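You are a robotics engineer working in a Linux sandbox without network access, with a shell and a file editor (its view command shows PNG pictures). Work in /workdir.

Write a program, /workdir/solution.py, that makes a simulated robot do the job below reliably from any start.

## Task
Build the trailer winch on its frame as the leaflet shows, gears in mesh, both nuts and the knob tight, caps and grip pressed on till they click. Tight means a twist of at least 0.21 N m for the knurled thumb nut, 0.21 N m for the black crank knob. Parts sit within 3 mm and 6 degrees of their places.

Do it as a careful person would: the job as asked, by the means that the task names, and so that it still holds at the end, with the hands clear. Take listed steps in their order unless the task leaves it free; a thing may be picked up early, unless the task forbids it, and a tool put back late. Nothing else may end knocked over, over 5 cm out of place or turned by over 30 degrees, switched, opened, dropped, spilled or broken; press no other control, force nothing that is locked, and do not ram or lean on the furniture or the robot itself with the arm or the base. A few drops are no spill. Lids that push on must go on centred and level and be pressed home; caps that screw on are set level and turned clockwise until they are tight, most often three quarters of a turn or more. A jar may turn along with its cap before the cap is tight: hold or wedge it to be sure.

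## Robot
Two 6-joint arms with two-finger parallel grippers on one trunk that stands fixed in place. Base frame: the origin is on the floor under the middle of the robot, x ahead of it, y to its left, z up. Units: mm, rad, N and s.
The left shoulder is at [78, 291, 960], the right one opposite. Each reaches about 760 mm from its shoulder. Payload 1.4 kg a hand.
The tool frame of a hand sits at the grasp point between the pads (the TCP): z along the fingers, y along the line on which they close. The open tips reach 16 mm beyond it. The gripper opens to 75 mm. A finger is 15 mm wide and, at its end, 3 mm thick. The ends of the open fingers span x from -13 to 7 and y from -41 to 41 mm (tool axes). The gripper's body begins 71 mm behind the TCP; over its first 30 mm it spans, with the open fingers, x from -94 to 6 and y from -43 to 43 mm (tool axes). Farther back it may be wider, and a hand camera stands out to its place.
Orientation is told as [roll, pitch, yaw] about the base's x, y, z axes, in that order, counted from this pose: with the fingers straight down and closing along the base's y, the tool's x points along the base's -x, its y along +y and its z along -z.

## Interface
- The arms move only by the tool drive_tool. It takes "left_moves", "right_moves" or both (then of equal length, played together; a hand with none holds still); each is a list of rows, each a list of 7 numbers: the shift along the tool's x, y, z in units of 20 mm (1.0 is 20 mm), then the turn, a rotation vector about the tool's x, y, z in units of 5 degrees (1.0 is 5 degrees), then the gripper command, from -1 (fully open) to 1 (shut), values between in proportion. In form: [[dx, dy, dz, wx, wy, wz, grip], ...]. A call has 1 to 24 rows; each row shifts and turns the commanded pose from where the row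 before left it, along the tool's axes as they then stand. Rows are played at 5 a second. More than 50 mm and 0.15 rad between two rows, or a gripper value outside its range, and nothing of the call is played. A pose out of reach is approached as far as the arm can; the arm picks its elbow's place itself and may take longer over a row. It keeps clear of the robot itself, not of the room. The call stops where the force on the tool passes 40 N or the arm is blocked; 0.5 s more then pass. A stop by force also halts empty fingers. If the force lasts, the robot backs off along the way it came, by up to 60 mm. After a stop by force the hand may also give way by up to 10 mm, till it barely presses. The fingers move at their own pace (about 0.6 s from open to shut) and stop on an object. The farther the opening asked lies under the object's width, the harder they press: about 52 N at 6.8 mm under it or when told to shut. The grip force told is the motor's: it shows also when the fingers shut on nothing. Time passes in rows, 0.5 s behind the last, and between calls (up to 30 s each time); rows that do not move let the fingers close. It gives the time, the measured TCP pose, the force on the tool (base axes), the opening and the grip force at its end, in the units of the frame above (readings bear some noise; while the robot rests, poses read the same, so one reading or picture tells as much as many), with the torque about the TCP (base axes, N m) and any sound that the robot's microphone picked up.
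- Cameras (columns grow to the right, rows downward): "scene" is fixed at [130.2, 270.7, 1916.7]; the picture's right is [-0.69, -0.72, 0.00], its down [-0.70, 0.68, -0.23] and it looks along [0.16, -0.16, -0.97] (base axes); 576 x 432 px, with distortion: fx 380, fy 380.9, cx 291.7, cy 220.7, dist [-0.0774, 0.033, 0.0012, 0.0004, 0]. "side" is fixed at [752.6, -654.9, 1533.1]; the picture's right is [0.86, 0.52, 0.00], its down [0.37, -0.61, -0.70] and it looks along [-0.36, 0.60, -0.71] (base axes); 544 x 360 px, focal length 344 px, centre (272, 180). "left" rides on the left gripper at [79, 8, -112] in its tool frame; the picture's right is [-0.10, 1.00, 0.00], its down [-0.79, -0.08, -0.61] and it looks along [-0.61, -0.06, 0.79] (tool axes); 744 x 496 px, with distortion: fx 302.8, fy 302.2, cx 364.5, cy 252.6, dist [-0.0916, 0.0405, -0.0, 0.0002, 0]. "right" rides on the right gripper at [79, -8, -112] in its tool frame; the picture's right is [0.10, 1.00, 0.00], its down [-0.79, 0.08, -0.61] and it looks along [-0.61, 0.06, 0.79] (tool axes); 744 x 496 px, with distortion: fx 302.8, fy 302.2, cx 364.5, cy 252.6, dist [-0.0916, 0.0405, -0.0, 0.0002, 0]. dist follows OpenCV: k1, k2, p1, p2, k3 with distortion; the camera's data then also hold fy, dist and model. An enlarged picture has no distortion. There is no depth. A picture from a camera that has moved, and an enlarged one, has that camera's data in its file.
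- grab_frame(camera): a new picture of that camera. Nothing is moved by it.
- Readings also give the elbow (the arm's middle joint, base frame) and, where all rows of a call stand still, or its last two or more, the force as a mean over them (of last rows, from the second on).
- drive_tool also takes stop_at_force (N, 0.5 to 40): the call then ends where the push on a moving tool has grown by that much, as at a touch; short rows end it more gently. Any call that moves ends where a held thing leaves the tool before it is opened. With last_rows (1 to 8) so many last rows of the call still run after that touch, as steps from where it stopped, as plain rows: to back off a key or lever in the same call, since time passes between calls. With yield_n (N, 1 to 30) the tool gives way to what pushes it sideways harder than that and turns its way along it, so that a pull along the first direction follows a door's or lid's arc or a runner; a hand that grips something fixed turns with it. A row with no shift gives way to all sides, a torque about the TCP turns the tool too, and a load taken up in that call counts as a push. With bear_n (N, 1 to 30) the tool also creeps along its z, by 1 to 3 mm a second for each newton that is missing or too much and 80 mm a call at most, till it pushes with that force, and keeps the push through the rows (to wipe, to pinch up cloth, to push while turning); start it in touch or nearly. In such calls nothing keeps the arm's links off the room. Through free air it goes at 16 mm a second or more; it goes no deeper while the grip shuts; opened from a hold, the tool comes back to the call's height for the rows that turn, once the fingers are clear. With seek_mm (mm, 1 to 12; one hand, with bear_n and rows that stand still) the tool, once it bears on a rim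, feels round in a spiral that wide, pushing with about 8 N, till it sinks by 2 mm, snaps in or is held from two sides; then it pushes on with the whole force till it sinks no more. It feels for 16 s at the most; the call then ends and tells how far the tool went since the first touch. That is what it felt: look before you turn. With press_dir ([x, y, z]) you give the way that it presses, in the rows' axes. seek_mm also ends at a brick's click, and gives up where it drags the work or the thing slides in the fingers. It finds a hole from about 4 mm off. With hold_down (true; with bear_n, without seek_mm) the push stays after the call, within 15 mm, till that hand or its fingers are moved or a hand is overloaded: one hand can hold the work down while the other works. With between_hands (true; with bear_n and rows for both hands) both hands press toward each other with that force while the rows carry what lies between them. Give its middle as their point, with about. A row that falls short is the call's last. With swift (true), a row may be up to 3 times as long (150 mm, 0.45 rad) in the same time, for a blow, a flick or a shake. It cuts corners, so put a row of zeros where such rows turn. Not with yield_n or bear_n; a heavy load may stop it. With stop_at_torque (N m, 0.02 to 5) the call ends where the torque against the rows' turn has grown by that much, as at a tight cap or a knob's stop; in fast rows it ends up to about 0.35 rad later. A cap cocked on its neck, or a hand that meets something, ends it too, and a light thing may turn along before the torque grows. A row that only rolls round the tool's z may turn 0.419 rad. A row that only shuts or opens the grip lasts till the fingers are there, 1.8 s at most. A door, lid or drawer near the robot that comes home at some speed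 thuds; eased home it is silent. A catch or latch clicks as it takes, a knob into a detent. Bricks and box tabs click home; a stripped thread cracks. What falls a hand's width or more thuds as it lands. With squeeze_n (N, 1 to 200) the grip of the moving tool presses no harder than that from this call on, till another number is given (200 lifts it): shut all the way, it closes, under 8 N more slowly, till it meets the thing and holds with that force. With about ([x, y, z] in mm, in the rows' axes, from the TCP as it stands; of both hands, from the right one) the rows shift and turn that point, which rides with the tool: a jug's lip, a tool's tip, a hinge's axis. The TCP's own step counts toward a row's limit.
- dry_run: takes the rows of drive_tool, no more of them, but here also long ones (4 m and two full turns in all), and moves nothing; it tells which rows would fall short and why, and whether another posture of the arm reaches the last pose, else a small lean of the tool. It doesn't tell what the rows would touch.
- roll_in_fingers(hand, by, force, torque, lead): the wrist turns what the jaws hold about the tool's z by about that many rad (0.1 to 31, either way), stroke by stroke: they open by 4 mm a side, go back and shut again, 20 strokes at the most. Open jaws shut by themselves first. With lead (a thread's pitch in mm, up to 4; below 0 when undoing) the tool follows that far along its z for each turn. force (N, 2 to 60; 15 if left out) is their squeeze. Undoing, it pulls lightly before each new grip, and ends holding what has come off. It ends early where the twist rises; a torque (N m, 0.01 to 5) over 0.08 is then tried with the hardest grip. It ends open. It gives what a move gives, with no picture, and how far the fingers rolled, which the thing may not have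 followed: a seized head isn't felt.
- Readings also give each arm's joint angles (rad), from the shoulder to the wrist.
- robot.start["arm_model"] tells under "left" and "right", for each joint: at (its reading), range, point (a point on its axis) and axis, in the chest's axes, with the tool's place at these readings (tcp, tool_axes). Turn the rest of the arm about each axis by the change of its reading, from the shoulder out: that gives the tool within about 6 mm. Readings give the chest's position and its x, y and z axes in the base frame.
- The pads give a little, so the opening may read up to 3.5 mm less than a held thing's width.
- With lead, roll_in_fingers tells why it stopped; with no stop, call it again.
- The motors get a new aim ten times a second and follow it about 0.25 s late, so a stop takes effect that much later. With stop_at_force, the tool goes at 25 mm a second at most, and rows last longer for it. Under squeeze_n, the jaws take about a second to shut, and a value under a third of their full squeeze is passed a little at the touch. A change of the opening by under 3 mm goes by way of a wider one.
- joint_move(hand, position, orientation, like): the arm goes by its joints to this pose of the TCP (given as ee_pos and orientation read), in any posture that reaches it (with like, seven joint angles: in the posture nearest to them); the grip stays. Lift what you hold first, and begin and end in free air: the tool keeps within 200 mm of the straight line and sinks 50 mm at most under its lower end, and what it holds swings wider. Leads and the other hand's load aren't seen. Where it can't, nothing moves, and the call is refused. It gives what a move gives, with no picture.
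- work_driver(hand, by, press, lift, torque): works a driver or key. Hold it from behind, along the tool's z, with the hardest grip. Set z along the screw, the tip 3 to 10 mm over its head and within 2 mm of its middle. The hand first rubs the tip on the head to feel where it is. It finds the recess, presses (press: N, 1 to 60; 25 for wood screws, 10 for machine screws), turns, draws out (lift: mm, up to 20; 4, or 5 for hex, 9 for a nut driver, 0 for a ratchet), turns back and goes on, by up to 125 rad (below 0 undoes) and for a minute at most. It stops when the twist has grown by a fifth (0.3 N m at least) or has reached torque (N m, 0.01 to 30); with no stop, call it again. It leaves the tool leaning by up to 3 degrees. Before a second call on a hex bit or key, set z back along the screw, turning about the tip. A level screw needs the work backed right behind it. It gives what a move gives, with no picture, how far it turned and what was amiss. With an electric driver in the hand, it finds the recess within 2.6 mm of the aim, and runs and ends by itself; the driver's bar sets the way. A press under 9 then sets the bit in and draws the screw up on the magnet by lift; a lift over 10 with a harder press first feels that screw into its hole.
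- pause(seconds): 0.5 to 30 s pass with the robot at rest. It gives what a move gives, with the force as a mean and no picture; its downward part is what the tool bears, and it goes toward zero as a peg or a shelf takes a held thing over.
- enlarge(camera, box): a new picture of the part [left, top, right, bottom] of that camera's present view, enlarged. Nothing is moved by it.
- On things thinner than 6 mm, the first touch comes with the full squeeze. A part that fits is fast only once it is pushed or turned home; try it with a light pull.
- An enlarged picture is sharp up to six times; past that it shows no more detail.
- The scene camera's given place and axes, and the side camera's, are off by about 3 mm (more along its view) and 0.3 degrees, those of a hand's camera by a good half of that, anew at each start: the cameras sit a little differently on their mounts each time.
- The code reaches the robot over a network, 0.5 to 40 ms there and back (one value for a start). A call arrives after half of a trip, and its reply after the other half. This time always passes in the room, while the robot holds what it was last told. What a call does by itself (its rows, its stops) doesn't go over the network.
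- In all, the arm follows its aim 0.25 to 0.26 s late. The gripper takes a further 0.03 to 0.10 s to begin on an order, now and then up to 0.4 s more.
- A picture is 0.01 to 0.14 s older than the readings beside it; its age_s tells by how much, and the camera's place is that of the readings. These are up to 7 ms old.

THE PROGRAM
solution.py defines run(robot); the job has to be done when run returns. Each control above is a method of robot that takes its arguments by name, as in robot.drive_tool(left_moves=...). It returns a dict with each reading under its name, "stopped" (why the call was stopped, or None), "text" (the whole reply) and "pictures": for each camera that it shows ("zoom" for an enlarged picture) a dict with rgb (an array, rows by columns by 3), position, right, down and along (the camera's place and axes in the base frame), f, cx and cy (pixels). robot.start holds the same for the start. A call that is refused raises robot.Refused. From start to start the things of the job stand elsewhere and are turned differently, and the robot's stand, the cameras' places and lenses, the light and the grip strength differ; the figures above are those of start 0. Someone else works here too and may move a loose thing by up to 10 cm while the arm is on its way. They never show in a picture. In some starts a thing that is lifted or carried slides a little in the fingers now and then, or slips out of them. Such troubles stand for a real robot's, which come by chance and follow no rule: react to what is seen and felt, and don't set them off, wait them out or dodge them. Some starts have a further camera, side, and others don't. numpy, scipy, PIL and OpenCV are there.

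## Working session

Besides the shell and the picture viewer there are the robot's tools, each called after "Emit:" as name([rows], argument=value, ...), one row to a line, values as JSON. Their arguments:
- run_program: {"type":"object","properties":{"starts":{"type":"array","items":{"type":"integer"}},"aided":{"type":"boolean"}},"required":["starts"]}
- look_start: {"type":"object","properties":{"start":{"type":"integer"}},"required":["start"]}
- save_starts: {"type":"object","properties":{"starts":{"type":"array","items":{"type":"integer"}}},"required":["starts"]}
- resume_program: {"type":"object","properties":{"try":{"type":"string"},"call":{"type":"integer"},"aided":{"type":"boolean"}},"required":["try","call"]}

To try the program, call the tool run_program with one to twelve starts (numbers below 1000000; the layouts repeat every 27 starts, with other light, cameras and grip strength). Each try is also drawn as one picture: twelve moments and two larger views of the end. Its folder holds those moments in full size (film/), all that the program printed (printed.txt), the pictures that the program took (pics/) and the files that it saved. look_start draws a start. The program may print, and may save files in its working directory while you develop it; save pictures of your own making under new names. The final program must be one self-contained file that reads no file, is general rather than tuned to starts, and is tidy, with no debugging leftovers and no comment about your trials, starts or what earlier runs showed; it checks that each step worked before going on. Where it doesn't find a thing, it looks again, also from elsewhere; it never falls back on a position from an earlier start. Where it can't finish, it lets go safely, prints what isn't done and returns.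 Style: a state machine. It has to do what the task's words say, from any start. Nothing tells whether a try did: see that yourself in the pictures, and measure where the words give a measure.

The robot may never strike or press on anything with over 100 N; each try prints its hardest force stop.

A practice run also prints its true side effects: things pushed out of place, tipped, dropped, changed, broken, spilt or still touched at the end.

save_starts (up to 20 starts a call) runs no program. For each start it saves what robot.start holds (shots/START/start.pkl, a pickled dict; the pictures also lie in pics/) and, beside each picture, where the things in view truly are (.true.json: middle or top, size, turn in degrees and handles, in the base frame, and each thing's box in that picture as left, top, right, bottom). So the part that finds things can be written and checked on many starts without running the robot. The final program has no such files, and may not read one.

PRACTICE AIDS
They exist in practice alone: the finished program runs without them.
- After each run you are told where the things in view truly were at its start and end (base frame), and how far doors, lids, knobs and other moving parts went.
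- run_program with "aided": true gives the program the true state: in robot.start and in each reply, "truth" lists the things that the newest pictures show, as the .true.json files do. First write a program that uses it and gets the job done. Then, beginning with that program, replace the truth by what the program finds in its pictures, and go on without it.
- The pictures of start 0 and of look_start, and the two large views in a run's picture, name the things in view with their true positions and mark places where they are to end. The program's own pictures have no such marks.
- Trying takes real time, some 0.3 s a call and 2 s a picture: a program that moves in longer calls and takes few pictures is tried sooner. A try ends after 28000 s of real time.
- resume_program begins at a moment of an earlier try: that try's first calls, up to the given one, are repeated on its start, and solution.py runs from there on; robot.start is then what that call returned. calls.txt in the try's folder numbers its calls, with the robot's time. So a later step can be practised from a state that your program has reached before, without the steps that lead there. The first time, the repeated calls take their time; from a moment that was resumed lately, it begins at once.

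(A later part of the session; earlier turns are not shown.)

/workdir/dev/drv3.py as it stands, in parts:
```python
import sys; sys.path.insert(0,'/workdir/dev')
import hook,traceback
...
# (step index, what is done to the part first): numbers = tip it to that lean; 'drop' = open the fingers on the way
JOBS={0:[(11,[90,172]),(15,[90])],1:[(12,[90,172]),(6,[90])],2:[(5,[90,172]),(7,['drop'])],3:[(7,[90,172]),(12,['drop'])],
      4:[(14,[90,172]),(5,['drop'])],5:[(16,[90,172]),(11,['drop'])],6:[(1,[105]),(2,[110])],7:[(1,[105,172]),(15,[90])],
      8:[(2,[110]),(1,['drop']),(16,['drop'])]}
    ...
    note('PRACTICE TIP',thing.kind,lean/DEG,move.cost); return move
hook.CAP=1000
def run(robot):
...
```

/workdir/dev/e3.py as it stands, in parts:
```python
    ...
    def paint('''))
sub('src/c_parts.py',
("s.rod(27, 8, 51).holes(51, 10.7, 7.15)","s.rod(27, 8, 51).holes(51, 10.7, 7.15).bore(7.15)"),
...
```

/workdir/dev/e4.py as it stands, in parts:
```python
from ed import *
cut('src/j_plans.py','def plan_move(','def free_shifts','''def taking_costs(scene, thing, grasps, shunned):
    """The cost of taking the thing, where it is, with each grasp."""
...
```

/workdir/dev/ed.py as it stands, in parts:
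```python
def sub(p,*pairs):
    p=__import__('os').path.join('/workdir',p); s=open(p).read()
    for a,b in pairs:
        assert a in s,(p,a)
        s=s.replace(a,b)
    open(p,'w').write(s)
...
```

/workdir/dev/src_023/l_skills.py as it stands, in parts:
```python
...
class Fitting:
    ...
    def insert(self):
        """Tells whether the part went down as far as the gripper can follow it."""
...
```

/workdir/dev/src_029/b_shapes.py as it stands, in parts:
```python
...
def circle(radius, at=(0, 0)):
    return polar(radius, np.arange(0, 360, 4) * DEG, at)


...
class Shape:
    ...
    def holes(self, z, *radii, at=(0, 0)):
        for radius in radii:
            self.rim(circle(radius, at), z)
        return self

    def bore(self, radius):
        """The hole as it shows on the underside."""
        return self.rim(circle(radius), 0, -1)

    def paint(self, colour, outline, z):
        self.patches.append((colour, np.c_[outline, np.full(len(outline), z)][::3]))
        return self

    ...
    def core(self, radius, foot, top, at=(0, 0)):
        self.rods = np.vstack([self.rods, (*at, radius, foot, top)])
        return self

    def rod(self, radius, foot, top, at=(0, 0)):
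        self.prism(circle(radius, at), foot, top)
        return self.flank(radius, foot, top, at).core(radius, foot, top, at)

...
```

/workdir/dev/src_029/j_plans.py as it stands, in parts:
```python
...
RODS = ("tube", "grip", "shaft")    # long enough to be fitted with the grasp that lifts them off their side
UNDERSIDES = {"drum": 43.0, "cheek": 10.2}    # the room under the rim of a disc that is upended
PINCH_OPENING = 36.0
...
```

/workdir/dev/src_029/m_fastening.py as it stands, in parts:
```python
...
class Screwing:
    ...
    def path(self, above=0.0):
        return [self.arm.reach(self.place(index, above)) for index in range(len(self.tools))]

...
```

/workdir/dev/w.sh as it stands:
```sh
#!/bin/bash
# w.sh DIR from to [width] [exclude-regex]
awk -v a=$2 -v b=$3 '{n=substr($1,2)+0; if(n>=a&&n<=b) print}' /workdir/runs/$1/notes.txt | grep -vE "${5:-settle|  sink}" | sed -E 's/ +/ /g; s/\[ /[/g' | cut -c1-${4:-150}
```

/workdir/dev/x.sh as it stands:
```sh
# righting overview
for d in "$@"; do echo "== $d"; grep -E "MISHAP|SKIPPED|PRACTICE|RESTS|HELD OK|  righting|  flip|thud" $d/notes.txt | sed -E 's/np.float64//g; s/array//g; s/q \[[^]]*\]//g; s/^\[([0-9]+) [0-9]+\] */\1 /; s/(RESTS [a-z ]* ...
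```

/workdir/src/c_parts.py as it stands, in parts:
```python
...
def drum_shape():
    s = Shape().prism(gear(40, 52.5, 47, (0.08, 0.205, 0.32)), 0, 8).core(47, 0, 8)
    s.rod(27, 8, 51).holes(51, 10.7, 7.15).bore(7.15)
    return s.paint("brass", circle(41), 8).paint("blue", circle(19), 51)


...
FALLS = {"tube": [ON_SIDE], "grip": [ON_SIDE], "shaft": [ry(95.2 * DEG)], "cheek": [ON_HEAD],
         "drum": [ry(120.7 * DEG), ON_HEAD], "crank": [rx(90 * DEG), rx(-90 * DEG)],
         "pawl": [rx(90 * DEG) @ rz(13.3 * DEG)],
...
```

```bash
cd /workdir; cat src/l_skills.py
```

```text
from k_steps import *

# ------------------------------------------------------------------ skills

SQUEEZE = 30
MOST_GIVE = 88.0    # a tool that stays much farther behind its command counts as blocked
# How the shaft and the crank may lean and turn when they are touched.
PLAY = {"shaft": spread(0.2, 0.2, 0.1, 0.012, 0.012, 0.08), "crank": spread(0.5, 0.5, 0.5, 0.02, 0.05, 0.05)}


def slid(thing):
    """How far a held thing may have slid and rolled between the pads."""
    carry = adjoint(inv(thing.local) @ pose((0, 0, 10)))
    return carry @ spread(2.5, 0.5, 2.5, 0.03, 0.08, 0.03) @ carry.T + spread(0, 0, 0, 0, 0, 0.06)


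def headroom(scene, thing, place):
    """How far above that place the thing is clear of all that stands close by."""
    outline = apply(place, part_skin(thing.kind))[::4] * (1, 1, 0)
    outline = np.vstack([outline, np.c_[circle(25, place[:2, 3])[::8], np.zeros(12)]])
    things = neighbours(scene, place[:3, 3], thing, scene.leaflet)
    for height in range(160, 0, -10):
        if clearance(outline + UP * (place[2, 3] + height), things) < 12:
            return height + 10
    return 10


def reach_over(scene, arm, tool, height):
    """Brings the tool above that pose, with the way down to it free."""
    goal = arm.reach(raised(tool, height), EASY_ELBOW)
    travel(scene, arm, goal, np.linspace(goal, arm.reach(tool), 4))


def watch(scene, arm, thing, extra, any_turn=False):
    if not scene.look_at(arm, thing, extra, any_turn) and not scene.look_at(arm, thing, 5 * extra):
        raise Lost(f"the {thing.kind} is not in sight")


def close_on(scene, thing, grasp, extra):
    """Grips the thing where it stands."""
    arm = grasp.arm
    arm.opening = grasp.opening
    goal = thing.pose @ grasp.tool
    reach_over(scene, arm, goal, max(corners_of(thing)[:, 2].max() - goal[2, 3] + 38, 30))
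    watch(scene, arm, thing, extra)
    arm.slide(raised(thing.pose @ grasp.tool, 5))
    watch(scene, arm, thing, extra / 4)
    goal = thing.pose @ grasp.tool
    arm.settle(goal, above=5, within=1.3)
    arm.sink(arm.at[2] - goal[2, 3])
    note("  take err", apply(inv(goal), arm.at))
    arm.grip(0, SQUEEZE)
    note("  width", arm.width, "of", grasp.hold.width, apply(inv(goal), arm.at))
    if abs(arm.width + 1 - grasp.hold.width) > 4.5:
        raise Lost(f"the fingers missed the {thing.kind}")


def take(scene, thing, grasp):
    arm = grasp.arm
    close_on(scene, thing, grasp, standing_doubt(thing, 3, 1))
    height = 25 if thing.carrier is None else headroom(scene, thing, thing.pose)
    attach(scene, arm, thing, grasp)
    arm.slide(raised(arm.pose, height), 6)
    watch(scene, arm, thing, slid(thing))


def attach(scene, arm, thing, grasp):
    """Notes that the pads have centred the thing between them and carry it."""
    tracker = scene.tracker
    tracker.hand_over(thing, arm)
    between_pads = thing.pose @ grasp.tool
    carry = adjoint(grasp.tool)
    tracker.loosen(thing, carry @ spread(0.5, 2, 0.5, 0.02, 0.015, 0.02) @ carry.T)
    tracker.measure(tracker.slopes(thing, arm, between_pads)[1:2],
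                    -apply(inv(arm.pose), between_pads[:3, 3])[1:2], spread(0.4))
    arm.held, arm.held_width = thing, arm.width
    arm.load = WEIGHTS.get(thing.kind, 0.2), apply(thing.local, thing.shape.middle)


def let_go(scene, arm, carrier, spare=10.0):
    arm.unload(carrier)
    arm.aim = arm.q
    arm.grip(arm.width + spare)


def set_down(scene, arm, place):
    thing = arm.held
    reach_over(scene, arm, place @ inv(thing.local), 25)
    scene.look_around(arm)
    scene.look_at(arm, thing, slid(thing))
    goal = place @ inv(thing.local)
    arm.slide(raised(goal, 5))
    arm.sink(arm.at[2] - goal[2, 3] + 1)
    let_go(scene, arm, None, ELBOW_ROOM)
    thing.local = pose((*thing.at[:2], place[2, 3]), rz(yaw_of(thing.pose @ inv(place))) @ place[:3, :3])
    scene.tracker.enter(thing, standing_doubt(thing, 1.5))
    arm.slide(raised(arm.pose, np.ptp(corners_of(thing)[:, 2]) + 15))


def drag(scene, thing, arm, tool, shift):
    """Hooks the thing with shut fingers and draws it along the bench."""
    planned, tip = thing.at.copy(), hook_of(tool[:3, :3])
    arm.opening, arm.squeeze = 0, SQUEEZE
    reach_over(scene, arm, tool, 30)
    watch(scene, arm, thing, standing_doubt(thing, 3, 1))
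    arm.slide(shifted(tool, thing.at - planned + 8 * UP))
    scene.look_at(arm, thing)
    tool = shifted(tool, thing.at - planned)
    arm.settle(tool, tip, above=6, within=1.5)
    arm.sink(arm.at[2] - tool[2, 3] + 1, 5)
    with arm.bearing(3, tip):
        arm.play([arm.reach(tool)] * 2)
        note("  bearing", apply(arm.pose, tip) - apply(tool, tip), arm.force)
        arm.follow([arm.reach(shifted(tool, part)) for part in np.linspace(0, shift, int(norm(shift) / 5) + 2)])
    note("  dragged", apply(arm.pose, tip) - apply(shifted(tool, shift), tip), arm.force)
    arm.play([arm.q] * 2)
    arm.slide(shifted(arm.pose, 35 * UP + 20 * unit(shift)))
    thing.local = shifted(thing.local, shift)
    scene.tracker.loosen(thing, standing_doubt(thing, 4))
    watch(scene, arm, thing, standing_doubt(thing, 6), any_turn=True)


def flip(scene, thing, arm, pinch, lay):
    """Pinches the rim of an upended disc, turns it over and lays it down."""
    planned, arm.opening = thing.at.copy(), PINCH_OPENING
    reach_over(scene, arm, drawn_back(pinch), 40)
    watch(scene, arm, thing, standing_doubt(thing, 3, 1))
    pinch = shifted(pinch, thing.at - planned)
    arm.slide(drawn_back(pinch))
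    arm.settle(drawn_back(pinch), within=1.5)
    arm.slide(pinch, 4)
    note("  pinch", arm.at - pinch[:3, 3], arm.force)
    arm.grip(0)
    note("  pinched", arm.at - pinch[:3, 3], arm.force, arm.width)
    with arm.bearing(-WEIGHTS[thing.kind], UP * thing.shape.size / 2):
        arm.slide(raised(arm.pose, 60), 6)
        reach_over(scene, arm, lay, 60)
        arm.slide(lay, 5)
    note("  laid", arm.at - lay[:3, 3], arm.force, arm.width)
    arm.grip(PINCH_OPENING - 10)
    arm.slide(drawn_back(lay), 4)
    arm.slide(raised(arm.pose, 50))


def back_off(scene, arm):
    """After a mishap: opens a hand that carries nothing, and raises the hand clear."""
    arm.aim = arm.q
    with contextlib.suppress(Stopped, Lost):
        if arm.held:
            arm.grip(0, arm.squeeze)
    with contextlib.suppress(Stopped, Lost):
        if not arm.held:
            arm.grip(arm.opening or arm.width + 14)
    if arm.at[2] < 930:
        path = arm.line(raised(arm.pose, min(960 - arm.at[2], 110 if arm.held else 60)), 10)
        with contextlib.suppress(Stopped, Lost):
            arm.follow(path)


def push_till_click(arm, tool, point, forces):
    """Pushes a point of the tool down toward that pose, harder and harder; tells whether something clicked."""
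    clicks, goal = arm.clicks, arm.reach(raised(tool, -1))
    give = norm(jacobian(chain(goal), chain(goal)[-1, :3, 3])[:3] @ arm.give(goal, 1, point))
    with contextlib.suppress(Stopped):
        for force in np.minimum(forces, MOST_GIVE / give):
            with arm.bearing(force, point):
                arm.play([goal] * 3)
            note("  push", force, arm.clicks - clicks, arm.at - tool[:3, 3], arm.force)
            if arm.clicks > clicks or arm.at[2] < tool[2, 3] - 6:
                break
    arm.play([arm.q] * 2)
    return arm.clicks > clicks


class Fitting:
    """Puts the part in one hand on its pin while the other hand's camera looks on."""

    def __init__(self, scene, arm, step, tool):
        self.scene, self.arm, self.step, self.thing = scene, arm, step, arm.held
        self.helper, self.guide = arm.partner, scene.one(step.guide)
        self.wobbly = scene.one("crank") if step.kind == "knob" else self.guide
        self.yaw = nearest_seat(scene, step, tool @ self.thing.local)
        self.clicks = arm.clicks
        self.over = max(headroom(scene, self.thing, self.place(0)), step.depth + 15)

    def place(self, height):
        return seat_of(self.scene, self.step, self.yaw) @ pose(UP * height)

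    def tool(self, height):
        return self.place(height) @ inv(self.thing.local)

    @property
    def height(self):
        return apply(inv(self.place(0)), self.thing.at)[2]

    @property
    def aside(self):
        return norm(apply(inv(self.place(0)), self.thing.at)[:2])

    @property
    def threaded(self):
        return self.height < self.step.depth - 7 and self.aside < 8

    @property
    def clicked(self):
        return self.arm.clicks > self.clicks

    def approach(self):
        scene, arm = self.scene, self.arm
        reach_over(scene, arm, self.tool(0), self.over)
        mouth = self.tool(self.step.depth + 4)
        radius = min(self.thing.shape.bounds[1, 1], 14)
        points = apply(self.place(self.step.depth),
                       [(*p, z) for r, z in ((4, -3), (radius, 5), (radius, 14)) for p in circle(r)[::9]])
        keep_off = swept(arm, [arm.reach(self.tool(h)) for h in (0, self.over / 2, self.over + 20)])
        screens = [t for t in scene.things if t not in (self.thing, self.guide)] + arm.gripper(mouth)
        path = vantage(scene, self.helper, points, screens, keep_off, (mouth @ arm.mount)[:3, 3])
        self.helper.opening = FULL_OPENING
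        if path:
            self.helper.follow(path)
        elif self.helper.width < FULL_OPENING - 5:
            self.helper.grip(FULL_OPENING)

    def look(self, *arms):
        """Sees the part and the top of its pin in the same pictures."""
        scene, seen = self.scene, set()
        for arm in arms:
            pin = apply(self.place(min(self.step.depth, self.height)), list(itertools.product((-12, 12), (-12, 12), (-25, 5))))
            view = scene.picture(arm, np.vstack([pin, corners_of(self.thing)]))
            extras = {scene.one("frame"): None, self.guide: None,
                      self.wobbly: PLAY.get(self.wobbly.kind), self.thing: slid(self.thing)}
            seen |= {thing for thing, extra in extras.items() if scene.sight(view, thing, extra) > ENOUGH}
            show(scene.aimed(view), [self.thing, self.guide])  # DEV
        note("  off", step_of(inv(self.place(self.step.depth)) @ self.thing.pose) * (1, 1, 1, 57.3, 57.3, 57.3), "sd",
             np.sqrt(np.diag(scene.tracker.expect(scene.tracker.slopes(self.thing, self.guide, self.thing.pose))))[:3])
        if self.thing not in seen:
            watch(scene, self.arm, self.thing, 3 * slid(self.thing))
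        if self.guide not in seen and self.guide.kind == "crank":
            watch(scene, arms[0], self.guide, 4 * PLAY["crank"])

    def line_up(self):
        arm, depth = self.arm, self.step.depth
        self.look(arm)
        if self.step.gates[0] > depth:
            arm.slide(self.tool(self.step.gates[0] + 8))
            arm.settle(self.tool(self.step.gates[0]), self.thing.local[:3, 3], above=6, within=1.5)
        arm.slide(self.tool(depth + 7))
        for _ in range(3):
            before = self.thing.local
            self.look(self.helper, arm)
            arm.settle(self.tool(depth - 1), self.thing.local[:3, 3], above=6)
            if distance_between(before, self.thing.local, 50) < 3:
                break

    def report(self, tag):  # DEV
        note("  " + tag, step_of(inv(self.place(0)) @ self.thing.pose) * (1, 1, 1, 57.3, 57.3, 57.3),  # DEV
             self.arm.force, self.arm.width)  # DEV

    def enter(self):
        """Sinks onto the top of the pin; tells whether the part has caught it."""
        arm, depth = self.arm, self.step.depth
        self.report("lined up")  # DEV
        arm.sink(self.height - depth + 5.5, 3)
        self.report("sunk")  # DEV
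        if self.height > depth - 3 or self.step.fix == "screw":
            with arm.bearing(1.2 if self.guide.kind == "crank" else 3, self.thing.local[:3, 3]):
                arm.shiver(arm.reach(self.tool(self.height - 1)), 6)
            self.report("nudged")  # DEV
        if self.height < depth - 4 and self.aside < 2.5 and not self.step.fix:
            return True
        self.look(self.helper, arm)
        return self.aside < (1.8 if self.height > depth - 3 else 3.0)

    def stir(self, radius, twist):
        """Leans on the part and stirs it, so that it finds its way down."""
        arm, path, low = self.arm, [], self.place(self.height - 8)
        for angle in np.arange(13) * np.pi / 3:
            stir = upright(*polar(radius * min(1, 0.5 + angle / 8), angle), 0, twist * np.sin(angle / 2))
            path.append(arm.reach(low @ stir @ inv(self.thing.local)))
        arm.follow([*path, arm.reach(low @ inv(self.thing.local))])

    def lower(self, height, slack):
        """Goes down to that height over the seat; tells whether it got within the slack of it."""
        twist = 4 * DEG if self.thing.kind in ("shaft", "crank", "ring") else 0.0
        self.arm.slide(self.tool(height - 1.5), 7)
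        self.report("lowered")  # DEV
        for radius in (0, 1.5, 3.0):
            if self.height < height + slack:
                break
            if radius:
                self.stir(radius, twist * radius)
            if self.height > height + 8:
                self.arm.slide(self.tool(max(height, self.height - 25)), 7)
            self.arm.shiver(self.arm.reach(self.tool(max(height - 3, self.height - 12))), 6)
            self.report("wiggled")  # DEV
        return self.height < height + slack and self.aside < 4.5

    def drop(self):
        """How far above its seat the part has to be let go."""
        things = neighbours(self.scene, self.place(0)[:3, 3], self.thing)
        return min(drop_height(self.tool(0), self.arm.width, things, self.step.depth)[0], self.step.depth - 6)

    def ease(self):
        """Lifts a part that has caught on its way down, and brings it in line again."""
        height = self.height + 5
        self.arm.slide(self.tool(height), 5)
        self.look(self.helper, self.arm)
        self.arm.shiver(self.arm.reach(self.tool(height)))

    def work_down(self, height, slack):
        for _ in range(2):
            if self.lower(height, slack):
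                return True
            if not self.threaded:
                return False
            self.ease()
        return self.lower(height, slack)

    def go_home(self):
        """Takes the part down as far as the gripper can follow it; tells whether it may be let go."""
        depth = self.step.depth
        if self.step.fix == "screw":
            return self.height < depth - 1.5
        for gate in self.step.gates:
            if self.drop() + 20 < gate < self.height + 12 and not self.work_down(gate - 12, 7):
                return self.threaded
        if self.step.fix == "press":
            if not self.work_down(0, min(depth - 2, 8)):
                return False
            if not self.clicked:
                push_till_click(self.arm, self.tool(0), self.thing.local[:3, 3], (5, 10, 15, 20))
            return True
        if self.thing.kind == "ring" and self.height > 60:
            self.arm.slide(self.tool(max(self.drop(), 50)), 7)
            self.scene.look_at(self.helper, self.guide, PLAY["shaft"])
            self.look(self.arm)
        drop = self.drop()
        note("  drop", drop)
        return self.work_down(drop, min(3 + drop, 7)) or self.threaded

    def release(self):
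        let_go(self.scene, self.arm, self.guide)
        self.arm.slide(raised(self.arm.pose, max(self.over - self.height, 25)))

    def check(self):
        """Looks where the part has come to rest; tells whether it is on its pin."""
        scene, thing = self.scene, self.thing
        fell = np.clip(self.height, 0, 25)
        yaw = yaw_of(inv(self.guide.pose) @ thing.pose)
        thing.carrier, thing.local = self.guide, upright(*self.step.at, self.step.seat, yaw)
        scene.tracker.enter(thing, spread(0.4, 0.4, 0.7, 0.01, 0.01, 0.03))
        extra = spread(0.3, 0.3, 3 + fell / 2.5, 0.03, 0.03, 0.1)
        seen = [scene.look_at(arm, thing, extra, thing.kind == "drum") for arm in (self.arm, self.helper)]
        self.report("CHECK " + thing.kind + str(seen))  # DEV
        if any(seen):
            return True
        poses = [thing.pose @ pose(UP * height) for height in np.arange(0, self.step.gates[0] + 4, 6)]
        scene.tracker.loosen(thing, spread(1, 1, 2, 0.02, 0.02, 0.1))
        view = scene.picture(self.helper, np.vstack([corners_of(Thing(thing.kind, place)) for place in poses]))
        scene.find_among(view, thing, poses)
        return scene.sight(view, thing, extra) > 1.5 * ENOUGH
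```

```bash
cd /workdir; cat > /tmp/e.py <<'E'
import sys; sys.path.insert(0,'/workdir/dev')
from ed import *
sub('src/c_parts.py',("""(0.08, 0.205, 0.32)), 0, 8).core(47, 0, 8)
    s.rod(27, 8, 51).holes(51, 10.7, 7.15).bore(7.15)
    return s.paint("brass", circle(41), 8)""","""(0.08, 0.205, 0.32)), 0, 6).core(47, 0, 6)
    s.rod(27, 6, 51).holes(51, 10.7, 7.15).bore(6.5)
    return s.paint("brass", circle(41), 6)"""),("ry(120.7","ry(119.6"))
sub('src/j_plans.py',('"drum": 43.0','"drum": 45.0'))
sub('dev/drv3.py',("0:[(11,[90,172]),(15,[90])],","0:[(15,[90])],"),("6:[(1,[105]),(2,[110])],7:[(1,[105,172]),(15,[90])]","6:[(1,[105])],7:[(1,[105,172])],9:[(1,[105,172])]"),("hook.CAP=1000","hook.CAP=650"))
E
python3 /tmp/e.py; grep -E "MISHAP|SKIPPED| push " runs/029_start2[036]/notes.txt | sed -E 's/ +/ /g' | cut -c10-130; cat src/m_fastening.py
```

```text
start23/notes.txt:[45 72] MISHAP Lost('the pawl is not in sight') 
start26/notes.txt:[129 200] MISHAP Stopped("something is in the hand's way") 
start26/notes.txt:[147 226] push 8.0 1 [0.76 0.35 1.55] [ 0.8 -0.4 8. ]
from l_skills import *

# --------------------------------------------------------------- fastening

PITCH = 1.25
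TIGHT = 0.5    # N m as read, which includes the joints' friction
STROKE_STEP = 8 * DEG
STROKE_TIPS = (0, 0, 5)


def plan_press(scene, thing):
    """The arm and the tool pose that press on the thing's top with the least give in the wrist."""
    top = apply(thing.pose, UP * thing.shape.height)
    things, options = neighbours(scene, top, thing), []
    for arm, heading, tilt in itertools.product(scene.arms, range(0, 360, 10), range(0, 36, 4)):
        tool = tool_at(top, heading * DEG, tilt * DEG)
        tool = shifted(tool, (top - apply(tool, (min(1 + tilt, 6), 0, 16))) * (1, 1, 0))
        cost = strain(arm, tool, raised(tool, 15))
        if cost < np.inf:
            levers = jacobian(arm.frames(arm.solve(tool)), top)[2, 3:]
            options.append((cost + crowding(room_for(raised(tool, -5), 0, things)) + norm(levers) / 20, arm, tool))
    return cheapest(options)


def press(scene, thing):
    """Presses on the thing with shut fingers; tells whether it clicked."""
    arm, tool = plan_press(scene, thing)
    on_top = inv(thing.pose) @ tool
    reach_over(scene, arm, tool, 22)
    scene.look_at(arm, thing)
    top = apply(thing.pose, UP * thing.shape.height)
    tool = shifted(tool, top - apply(tool @ inv(on_top), UP * thing.shape.height))
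    arm.opening, arm.squeeze, tip = 0, SQUEEZE, apply(inv(tool), top)
    arm.slide(raised(tool, 7), 4)
    arm.settle(tool, tip, above=6, within=1.0)
    arm.sink(arm.at[2] - tool[2, 3] + 1, 5)
    clicked = push_till_click(arm, raised(tool, -2), tip, (8, 14, 20, 26, 32))
    arm.slide(raised(arm.pose, 25))
    arm.grip(45)
    return clicked


def plan_stroke(scene, arm, step, thing, keep_off=None):
    """The longest clockwise run of tool poses, on the seated part, through which the arm can turn it."""
    hold, seat = HOLDS[thing.kind][0], seat_of(scene, step)
    things, best, merit = neighbours(scene, seat[:3, 3], thing), [], -np.inf
    ahead = bearing(seat[:3, 3] - arm.foot[:3, 3]) - yaw_of(seat)

    def fits(tool):
        ends = seat @ tool, raised(seat @ tool, step.depth)
        return (strain(arm, *ends) < 1.5 and room_for(ends[0], hold.width + 12, things) > 3.5
                and (keep_off is None or gap_between(swept(arm, map(arm.solve, ends)), keep_off) > ARMS_APART))

    for tilt in range(-5, 41, 5):
        tools = [tool_at(STROKE_TIPS, ahead - k * STROKE_STEP, tilt * DEG) for k in range(-11, 12)]
        for good, run in itertools.groupby(tools, fits):
            run = list(run)
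            if good and len(run) - abs(tilt) / 4 > merit:
                best, merit = run, len(run) - abs(tilt) / 4
    return merit, best


def plan_brace(scene, arm, keep_off):
    """A grasp of the crank's pin that leaves the other hand as much room as it can."""
    crank, hold = scene.one("crank"), Hold((*CRANK_PIN, 20), 10)
    things = neighbours(scene, apply(crank.pose, hold.tips), crank)

    def cost(grasp):
        tool = crank.pose @ grasp.tool
        cost = strain(arm, tool, raised(tool, 50))
        if cost == np.inf:
            return cost
        gap = gap_between(swept(arm, [arm.solve(tool)]), keep_off)
        return cost + crowding(room_for(tool, grasp.opening, things)) + 0.3 * grasp.tilt - min(gap, 30) / 8

    grasps = [Grasp(arm, hold, tool_at(hold.tips, heading, tilt))
              for heading in np.arange(90, 271, 15) * DEG for tilt in np.arange(30, 81, 10) * DEG]
    best = min(grasps, key=cost)
    return best if cost(best) < np.inf else None


class Screwing:
    """Runs a nut or the knob down its thread; for the knob, the other hand holds the crank."""

    def __init__(self, scene, step, thing):
        self.scene, self.step, self.thing = scene, step, thing
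        self.width = HOLDS[thing.kind][0].width
        _, self.tools, self.arm, self.brace = max(map(self.plan, scene.arms), key=lambda plan: plan[0])
        if len(self.tools) < 4:
            raise Stopped("no room to turn")
        note("  strokes", self.arm.hand, len(self.tools) * 8 - 8, "tilt", 180 - lean_of(self.tools[0]) / DEG,
             self.brace and self.brace.tilt / DEG)

    def plan(self, arm):
        scene = self.scene
        merit, tools = plan_stroke(scene, arm, self.step, self.thing)
        if self.step.guide != "shaft" or not tools:
            return merit, tools, arm, None
        brace = plan_brace(scene, arm.partner, swept(arm, map(arm.solve, seat_of(scene, self.step) @ tools)))
        if not brace:
            return -np.inf, [], arm, None
        bracing = swept(arm.partner, [arm.partner.solve(scene.one("crank").pose @ brace.tool)])
        return *plan_stroke(scene, arm, self.step, self.thing, bracing), arm, brace

    @property
    def height(self):
        return apply(inv(seat_of(self.scene, self.step)), self.thing.at)[2]

    def place(self, index, above=0.0):
        centre = seat_of(self.scene, self.step)[:3, 3] + UP * (max(self.height, 0) + above)
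        return pose(centre, self.axes) @ self.tools[index]

    def path(self, above=0.0):
        return [self.arm.reach(self.place(index, above)) for index in range(len(self.tools))]

    def get_ready(self):
        scene, arm = self.scene, self.arm
        self.axes = seat_of(scene, self.step)[:3, :3]
        if self.brace:
            self.hold_crank()
        arm.opening = self.width + 14
        arm.anchor()
        route = plan_route(scene, arm, self.path(30)[0])
        if not self.brace:
            make_way(scene, arm.partner, swept(arm, route + self.path()))
        arm.follow(route)
        self.look()
        arm.slide(self.place(0, 4))
        arm.settle(self.place(0), within=2)

    def hold_crank(self):
        """Grips the crank's pin, and brings the crank in line with the frame."""
        frame, shaft, crank = map(self.scene.one, ("frame", "shaft", "crank"))
        close_on(self.scene, crank, self.brace, PLAY["crank"])
        on_hexagon = yaw_of(crank.local) - wrap(yaw_of(crank.local), 60 * DEG)
        crank.local = upright(0, 0, self.step.seat - 10, on_hexagon)
        askew = yaw_of(inv(frame.pose) @ crank.pose)
        shaft.local = shaft.local @ pose(axes=rz(-np.clip(askew, -8 * DEG, 8 * DEG)))
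        self.steady()

    def steady(self):
        """Has the other hand hold the crank level and in its place."""
        if self.brace:
            holder, tool = self.brace.arm, self.scene.one("crank").pose @ self.brace.tool
            holder.play(holder.line(tool, 5))

    def look(self):
        scene, thing = self.scene, self.thing
        scene.tracker.loosen(thing, spread(0.5, 0.5, 0.7, 0.01, 0.01, 0.01))
        if not scene.look_at(self.arm, thing, spread(1.5, 1.5, 2, 0.03, 0.03, 0.05), thing.kind in PERIODS):
            raise Lost(f"the {thing.kind} is not on its thread")
        note("  height %.2f" % self.height)

    def pinch(self, squeeze):
        self.arm.aim = self.arm.q
        self.arm.grip(0, squeeze)
        if abs(self.arm.width + 1 - self.width) > 4.5:
            raise Lost(f"the fingers missed the {self.thing.kind}")

    def open(self):
        self.arm.aim = self.arm.q
        self.arm.grip(self.width + 14)

    def twist(self):
        """The torque with which the part resists, in N m."""
        arm = self.arm
        return arm.torque[2] + np.cross(arm.at - self.thing.at, arm.force)[2] / 1000

    def stroke(self):
        """Turns the part through one stroke; tells whether it came up against its seat."""
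        arm, path = self.arm, self.path()
        start = arm.at - self.place(0)[:3, 3]  # DEV
        self.pinch(22)
        try:
            arm.follow(path[1:], stop_at_torque=0.15)
            seated = self.twist() > 0.25
        except Stopped:
            seated = True
        note("  stroke", seated, "twist %.2f" % self.twist(), arm.force, arm.width, start, arm.at - self.place(-1)[:3, 3])
        self.open()
        if not seated:
            self.thing.correct(np.r_[-UP * PITCH * (len(path) - 1) * STROKE_STEP / (2 * np.pi), 0, 0, 0])
        return seated

    def go_back(self, index, looking):
        arm, path = self.arm, self.path(0.5)
        arm.anchor()
        now = np.argmin(norm(np.array(path) - arm.q))
        arm.follow([path[k] for k in np.linspace(now, index, abs(now - index) + 1).astype(int)])
        if looking:
            self.look()
        arm.settle(self.place(index), within=2.8)

    def tighten(self):
        """Twists the part with a firm grip, a little at a time; tells whether it is tight."""
        arm, index = self.arm, max(len(self.tools) // 2 - 4, 0)
        self.steady()
        self.go_back(index, looking=True)
        seated = self.height < 5
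        self.pinch(45)
        start, centre, lag, gone, firm = arm.pose, self.thing.at.copy(), 5 * DEG, 0.0, 0
        room = min(len(self.tools) - 1 - index, 9) * STROKE_STEP
        while gone + lag < room and lag < 12 * DEG and firm < 2:
            arm.play([arm.reach(turned(start, centre, rz(-gone - lag)))] * 2)
            gained = -rotvec(arm.pose @ inv(start))[2] - gone
            firm += self.twist() >= TIGHT
            gone, lag = gone + gained, lag + DEG * (gained < 1.5 * DEG and self.twist() < TIGHT)
            note("  twist %.2f gone %.1f lag %.1f" % (self.twist(), gone / DEG, lag / DEG), arm.torque, arm.force, arm.width,
                 arm.partner.force, arm.partner.at)
        self.open()
        return firm == 2 and seated

    def run_down(self):
        """Tells whether the part is tight on its seat."""
        stroke, trials = (len(self.tools) - 1) * STROKE_STEP, 0
        for count in range(1, int(11 * 2 * np.pi / stroke)):
            if self.stroke():
                trials += 1
                if self.tighten():
                    return True
                if trials > 8:
                    break
            self.go_back(0, looking=count % 3 == 0)
        return False

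    def leave(self):
        self.arm.slide(raised(self.arm.pose, 40))
        if self.brace:
            holder, crank = self.brace.arm, self.scene.one("crank")
            make_way(self.scene, self.arm, swept(holder, [holder.q, holder.reach(raised(holder.pose, 50))]))
            holder.shiver(holder.reach(crank.pose @ self.brace.tool), 6)
            holder.aim = holder.q
            holder.grip(self.brace.opening + 10)
            holder.slide(raised(holder.pose, 50))
            self.scene.tracker.loosen(crank, PLAY["crank"] / 4)
            watch(self.scene, holder, crank, PLAY["crank"])
```

Emit:
run_program(starts=[0,6,7,9], aided=true)

```text
start 0: the program ran to its end; ended at 285 s after 162 calls; force stops 0; side effects: none; picture: runs/030_start0/film.png
truly, at the start (base frame, mm): nylon thrust washer middle [337.0, 473.0, 760.0], turned -88.0 degrees; nylon thrust washer middle [338.0, 417.0, 760.0], turned -88.0 degrees; geared strap drum middle [599.0, 124.0, 765.0], turned -6.0 degrees; drum cheek middle [596.0, 285.0, 746.0], turned -173.0 degrees; pinion shaft middle [559.0, -45.0, 809.0], turned -128.0 degrees; ratchet ring middle [322.0, 553.0, 745.0], turned -22.0 degrees; red pawl middle [623.0, -127.0, 745.0], turned 139.0 degrees; spacer tube middle [362.0, 1.0, 775.0], turned -31.0 degrees; spacer tube middle [401.0, -257.0, 775.0], turned 161.0 degrees; upper side plate middle [442.0, 514.0, 756.0], turned -78.0 degrees; bronze bush middle [365.0, 255.0, 746.0], turned 122.0 degrees; winch crank middle [493.0, -198.0, 765.0], turned -69.0 degrees; knurled thumb nut middle [433.0, -45.0, 747.0], turned -30.0 degrees; knurled thumb nut middle [636.0, 4.0, 747.0], turned 112.0 degrees; black crank knob middle [553.0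, -373.0, 748.0], turned 40.0 degrees; yellow pawl cap middle [442.0, -303.0, 746.0], turned -103.0 degrees
truly, at the end (base frame, mm): nylon thrust washer middle [337.0, 473.0, 760.0], turned -88.0 degrees; nylon thrust washer middle [338.0, 417.0, 760.0], turned -88.0 degrees; geared strap drum middle [599.0, 124.0, 765.0], turned -6.0 degrees; drum cheek middle [596.0, 285.0, 746.0], turned -173.0 degrees; pinion shaft middle [559.0, -45.0, 809.0], turned -128.0 degrees; ratchet ring middle [322.0, 553.0, 745.0], turned -22.0 degrees; red pawl middle [623.0, -127.0, 745.0], turned 139.0 degrees; spacer tube middle [362.0, 1.0, 775.0], turned -31.0 degrees; spacer tube middle [401.0, -257.0, 775.0], turned 161.0 degrees; upper side plate middle [442.0, 514.0, 756.0], turned -78.0 degrees; bronze bush middle [365.0, 255.0, 746.0], turned 122.0 degrees; winch crank middle [336.0, 149.0, 765.0], turned -53.0 degrees; knurled thumb nut middle [433.0, -45.0, 747.0], turned -30.0 degrees; knurled thumb nut middle [636.0, 4.0, 747.0], turned 112.0 degrees; black crank knob middle [553.0, -373.0, 748.0], turned 40.0 degrees; yellow pawl cap middle [442.0, -303.0, 746.0], turned -103.0 degrees
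The winch is built.

start 6: the program ran to its end; ended at 275 s after 166 calls; force stops 0; side effects: none; picture: runs/030_start6/film.png
truly, at the start (base frame, mm): nylon thrust washer middle [266.0, 353.0, 760.0], turned -90.0 degrees; nylon thrust washer middle [266.0, 297.0, 760.0], turned -90.0 degrees; geared strap drum middle [263.0, 149.0, 765.0], turned 125.0 degrees; drum cheek middle [689.0, 400.0, 746.0], turned -122.0 degrees; pinion shaft middle [485.0, -171.0, 809.0], turned -55.0 degrees; ratchet ring middle [532.0, 151.0, 745.0], turned -53.0 degrees; red pawl middle [310.0, -315.0, 745.0], turned 103.0 degrees; spacer tube middle [271.0, 15.0, 775.0], turned -131.0 degrees; spacer tube middle [361.0, -425.0, 775.0], turned 136.0 degrees; upper side plate middle [395.0, 398.0, 756.0], turned -103.0 degrees; bronze bush middle [293.0, 445.0, 746.0], turned 37.0 degrees; winch crank middle [317.0, -130.0, 765.0], turned -179.0 degrees; knurled thumb nut middle [572.0, -391.0, 747.0], turned -10.0 degrees; knurled thumb nut middle [546.0, 69.0, 747.0], turned -111.0 degrees; black crank knob middle [415.0, -258.0, 748.0], turned 77.0 degrees; yellow pawl cap middle [553.0, -225.0, 746.0], turned 102.0 degrees
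truly, at the end (base frame, mm): nylon thrust washer middle [266.0, 353.0, 760.0], turned -90.0 degrees; nylon thrust washer middle [266.0, 297.0, 760.0], turned -90.0 degrees; geared strap drum middle [472.0, 259.0, 765.0], turned -114.0 degrees; drum cheek middle [689.0, 400.0, 746.0], turned -122.0 degrees; pinion shaft middle [485.0, -171.0, 809.0], turned -55.0 degrees; ratchet ring middle [532.0, 151.0, 745.0], turned -53.0 degrees; red pawl middle [310.0, -315.0, 745.0], turned 103.0 degrees; spacer tube middle [271.0, 15.0, 775.0], turned -131.0 degrees; spacer tube middle [361.0, -425.0, 775.0], turned 136.0 degrees; upper side plate middle [395.0, 398.0, 756.0], turned -103.0 degrees; bronze bush middle [293.0, 445.0, 746.0], turned 37.0 degrees; winch crank middle [317.0, -130.0, 765.0], turned -179.0 degrees; knurled thumb nut middle [572.0, -391.0, 747.0], turned -10.0 degrees; knurled thumb nut middle [546.0, 69.0, 747.0], turned -111.0 degrees; black crank knob middle [415.0, -258.0, 748.0], turned 77.0 degrees; yellow pawl cap middle [553.0, -225.0, 746.0], turned 102.0 degrees
The winch is built.

start 7: the program ran to its end; ended at 651 s after 426 calls; force stops 0; side effects: none; picture: runs/030_start7/film.png
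truly, at the start (base frame, mm): nylon thrust washer middle [340.0, 508.0, 760.0], turned -87.0 degrees; nylon thrust washer middle [343.0, 452.0, 760.0], turned -87.0 degrees; geared strap drum middle [591.0, 279.0, 765.0], turned -86.0 degrees; drum cheek middle [590.0, 435.0, 746.0], turned 180.0 degrees; pinion shaft middle [624.0, 53.0, 809.0], turned -117.0 degrees; ratchet ring middle [456.0, 711.0, 745.0], turned -151.0 degrees; red pawl middle [688.0, -136.0, 745.0], turned -95.0 degrees; spacer tube middle [280.0, 54.0, 775.0], turned -64.0 degrees; spacer tube middle [480.0, -94.0, 775.0], turned -161.0 degrees; upper side plate middle [440.0, 523.0, 756.0], turned -89.0 degrees; bronze bush middle [561.0, 572.0, 746.0], turned -165.0 degrees; winch crank middle [339.0, 190.0, 765.0], turned 120.0 degrees; knurled thumb nut middle [388.0, 35.0, 747.0], turned -57.0 degrees; knurled thumb nut middle [362.0, -67.0, 747.0], turned 109.0 degrees; black crank knob middle [304.0, -57.0, 748.0], turned -137.0 degrees; yellow pawl cap middle [331.0, -220.0, 746.0], turned -43.0 degrees
truly, at the end (base frame, mm): nylon thrust washer middle [340.0, 508.0, 760.0], turned -87.0 degrees; nylon thrust washer middle [343.0, 452.0, 760.0], turned -87.0 degrees; geared strap drum middle [338.0, 325.0, 775.0], turned 129.0 degrees; drum cheek middle [590.0, 435.0, 746.0], turned 180.0 degrees; pinion shaft middle [624.0, 53.0, 809.0], turned -117.0 degrees; ratchet ring middle [456.0, 711.0, 745.0], turned -151.0 degrees; red pawl middle [688.0, -136.0, 745.0], turned -95.0 degrees; spacer tube middle [280.0, 54.0, 775.0], turned -64.0 degrees; spacer tube middle [480.0, -94.0, 775.0], turned -161.0 degrees; upper side plate middle [440.0, 523.0, 756.0], turned -89.0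 degrees; bronze bush middle [561.0, 572.0, 746.0], turned -165.0 degrees; winch crank middle [339.0, 190.0, 765.0], turned 120.0 degrees; knurled thumb nut middle [388.0, 35.0, 747.0], turned -57.0 degrees; knurled thumb nut middle [362.0, -67.0, 747.0], turned 109.0 degrees; black crank knob middle [304.0, -57.0, 748.0], turned -137.0 degrees; yellow pawl cap middle [331.0, -220.0, 746.0], turned -43.0 degrees
src/g_arm.py", line 262, in drive
    reply = self.robot.drive_tool(**{f"{self.hand}_moves": rows}, squeeze_n=self.squeeze, **options)
  File "/workdir/dev/hook.py", line 11, in f
    if s.time>CAP: raise TimeoutError('sim cap')
                   ^^^^^^^^^^^^^^^^^^^^^^^^^^^^^
TimeoutError: sim cap

start 9: the program ran to its end; ended at 446 s after 251 calls; force stops 0; side effects: none; picture: runs/030_start9/film.png
truly, at the start (base frame, mm): nylon thrust washer middle [344.0, 407.0, 760.0], turned -73.0 degrees; nylon thrust washer middle [361.0, 354.0, 760.0], turned -73.0 degrees; geared strap drum middle [579.0, 381.0, 765.0], turned -82.0 degrees; drum cheek middle [586.0, 603.0, 746.0], turned 56.0 degrees; pinion shaft middle [525.0, -62.0, 809.0], turned -91.0 degrees; ratchet ring middle [334.0, 530.0, 745.0], turned 18.0 degrees; red pawl middle [345.0, -174.0, 745.0], turned -3.0 degrees; spacer tube middle [375.0, 90.0, 775.0], turned -173.0 degrees; spacer tube middle [381.0, 15.0, 775.0], turned -168.0 degrees; upper side plate middle [459.0, 448.0, 756.0], turned -88.0 degrees; bronze bush middle [611.0, 504.0, 746.0], turned 138.0 degrees; winch crank middle [611.0, 16.0, 765.0], turned -93.0 degrees; knurled thumb nut middle [352.0, 160.0, 747.0], turned 46.0 degrees; knurled thumb nut middle [714.0, -58.0, 747.0], turned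 -146.0 degrees; black crank knob middle [675.0, -136.0, 748.0], turned -97.0 degrees; yellow pawl cap middle [520.0, -288.0, 746.0], turned 54.0 degrees
truly, at the end (base frame, mm): nylon thrust washer middle [344.0, 407.0, 760.0], turned -73.0 degrees; nylon thrust washer middle [361.0, 354.0, 760.0], turned -73.0 degrees; geared strap drum middle [335.0, -63.0, 765.0], turned -137.0 degrees; drum cheek middle [586.0, 603.0, 746.0], turned 56.0 degrees; pinion shaft middle [525.0, -62.0, 809.0], turned -91.0 degrees; ratchet ring middle [334.0, 530.0, 745.0], turned 18.0 degrees; red pawl middle [345.0, -174.0, 745.0], turned -3.0 degrees; spacer tube middle [375.0, 90.0, 775.0], turned -173.0 degrees; spacer tube middle [381.0, 15.0, 775.0], turned -168.0 degrees; upper side plate middle [459.0, 448.0, 756.0], turned -88.0 degrees; bronze bush middle [611.0, 504.0, 746.0], turned 138.0 degrees; winch crank middle [611.0, 16.0, 765.0], turned -93.0 degrees; knurled thumb nut middle [352.0, 160.0, 747.0], turned 46.0 degrees; knurled thumb nut middle [714.0, -58.0, 747.0], turned -146.0 degrees; black crank knob middle [675.0, -136.0, 748.0], turned -97.0 degrees; yellow pawl cap middle [520.0, -288.0, 746.0], turned 54.0 degrees
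The winch is built.
```

```bash
cd /workdir; W=130 bash dev/x.sh runs/030_start{0,6,7,9} | awk '!s[$2 $3 $4 $5 $6 $7 $8]++ || /==/' ; bash dev/w.sh 030_start7 89 100 140 'settle|  sink|route|find ' | head -20
```

```text
== runs/030_start0
42 RESTS crank [(143, 0, 0), (143, 0, -87), (0, 90, 111) first (143, 0, -87)
43 PRACTICE TIP crank 90.0 1.613334167951412
87 RESTS crank [(131, 90, -8), (0, 90, 172), (0, 0, 0) first (128, 90, -8)
88 righting right 18 cost 2.0 ['tilt 35 ', 'tilt 47 '] lean 8 [ 326.03 -239.14  750.57] [304.18 202.52 741.81]
136 RESTS crank [(129, 0, 0), (129, 0, -125), (0, 90, 127) first (129, 0, -125)
151 HELD OK
== runs/030_start6
43 RESTS drum [(330, 0, 0), (330, 0, -62), (0, 180, 8) first (330, 0, -62)
44 PRACTICE TIP drum 105.0 0.6615515686079202
92 RESTS drum [(374, 119, 128), (343, 120, 128), (0, 180, 128) first (374, 119, 128)
93 righting left 20 cost 1.5 ['tilt 35 ', 'tilt 64 '] lean 20 [294.53 520.41 788.6 ] [451.36 258.85 757.91]
138 RESTS drum [(326, 0, 0), (326, 0, -21), (0, 180, 3) first (326, 0, -21)
== runs/030_start7
46 RESTS drum [(321, 0, 0), (321, 0, -162), (0, 180, 4) first (321, 0, -162)
47 PRACTICE TIP drum 105.0 0.91932695978577
98 RESTS drum [(362, 119, -101), (336, 120, -101), (0, 180, -101) first (362, 119, -101)
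99 PRACTICE TIP drum 172.0 6.5231747263832185
109 MISHAP Lost('the fingers missed the drum') 
140 RESTS drum [(330, 120, -101), (0, 180, -101), (0, 120, 79) first (330, 120, -101)
141 PRACTICE TIP drum 172.0 6.984420738049089
179 RESTS drum [(352, 120, -100), (0, 180, -100), (0, 120, 80) first (352, 120, -100)
180 PRACTICE TIP drum 172.0 6.80708147186044
218 RESTS drum [(347, 120, -100), (0, 180, -100), (0, 120, 80) first (347, 120, -100)
219 PRACTICE TIP drum 172.0 7.349388152036273
256 RESTS drum [(361, 120, -100), (0, 180, -100), (0, 120, 80) first (361, 120, -100)
257 PRACTICE TIP drum 172.0 7.264076821579835
296 RESTS drum [(354, 120, -100), (0, 180, -100), (0, 120, 80) first (354, 120, -100)
297 PRACTICE TIP drum 172.0 7.310285535828125
336 RESTS drum [(351, 120, -100), (0, 180, -100), (0, 120, 80) first (351, 120, -100)
337 PRACTICE TIP drum 172.0 7.449152913956539
375 RESTS drum [(360, 120, -100), (0, 180, -100), (0, 120, 80) first (360, 120, -100)
376 PRACTICE TIP drum 172.0 7.469031658645725
413 RESTS drum [(363, 120, -99), (0, 180, -99), (0, 120, 81) first (363, 120, -99)
414 PRACTICE TIP drum 172.0 7.4835389805413985
== runs/030_start9
42 RESTS drum [(327, 0, 0), (327, 0, -179), (0, 180, 8) first (327, 0, -179)
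43 PRACTICE TIP drum 105.0 0.7454284931739459
88 RESTS drum [(394, 120, -124), (0, 180, -124), (0, 120, 56) first (394, 120, -124)
89 PRACTICE TIP drum 172.0 5.484091445841614
125 RESTS drum [(367, 120, -124), (0, 180, -124), (0, 120, 56) first (367, 120, -124)
126 PRACTICE TIP drum 172.0 5.479233839015202
170 RESTS drum [(351, 120, -137), (0, 180, -137), (0, 120, 43) first (351, 120, -137)
171 righting right 56 cost 1.1 ['tilt 57 ', 'tilt 55 '] lean 8 [361.36 265.24 788.66] [337.6  -57.39 747.31]
219 RESTS drum [(374, 0, 174), (374, 0, 0), (0, 180, 7) first (374, 0, 174)
[93 143] missing ['tube']
[93 143] CHECKPOINT choose drum
[93 143] CHECKPOINT examine drum
[94 143] vantage left moves 1.18
[98 167] RESTS drum [(362, 119, -101), (336, 120, -101), (0, 180, -101), (0, 120, 79), (0, 0, 0)] first (362, 119, -101)
[98 167] fit ['drum'] 1406 sup 0.46 odd 1.1 [-1.39 -0.38 1.56 0.09 -0.08 -0.09] 
[98 167] fit ['drum'] 1406 sup 0.46 odd 1.1 [-1.39 -0.38 1.56 0.09 -0.08 -0.09] 
[99 167] fit ['drum'] 1294 sup 0.45 odd 1.0 [-1.39 -0.36 1.46 0.09 -0.07 -0.1 ] 
[99 167] fit ['drum'] 1294 sup 0.45 odd 1.0 [-1.39 -0.36 1.46 0.09 -0.07 -0.1 ] wide
[99 167] TRUTH drum err [0.59 -1.59 0.01] yaw -2.7 [340.0, 324.0, 776.0] [701.0, 851.0] lean 119.4
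[99 167] CHECKPOINT fetch drum
[99 167] PRACTICE TIP drum 172.0 6.5231747263832185
```

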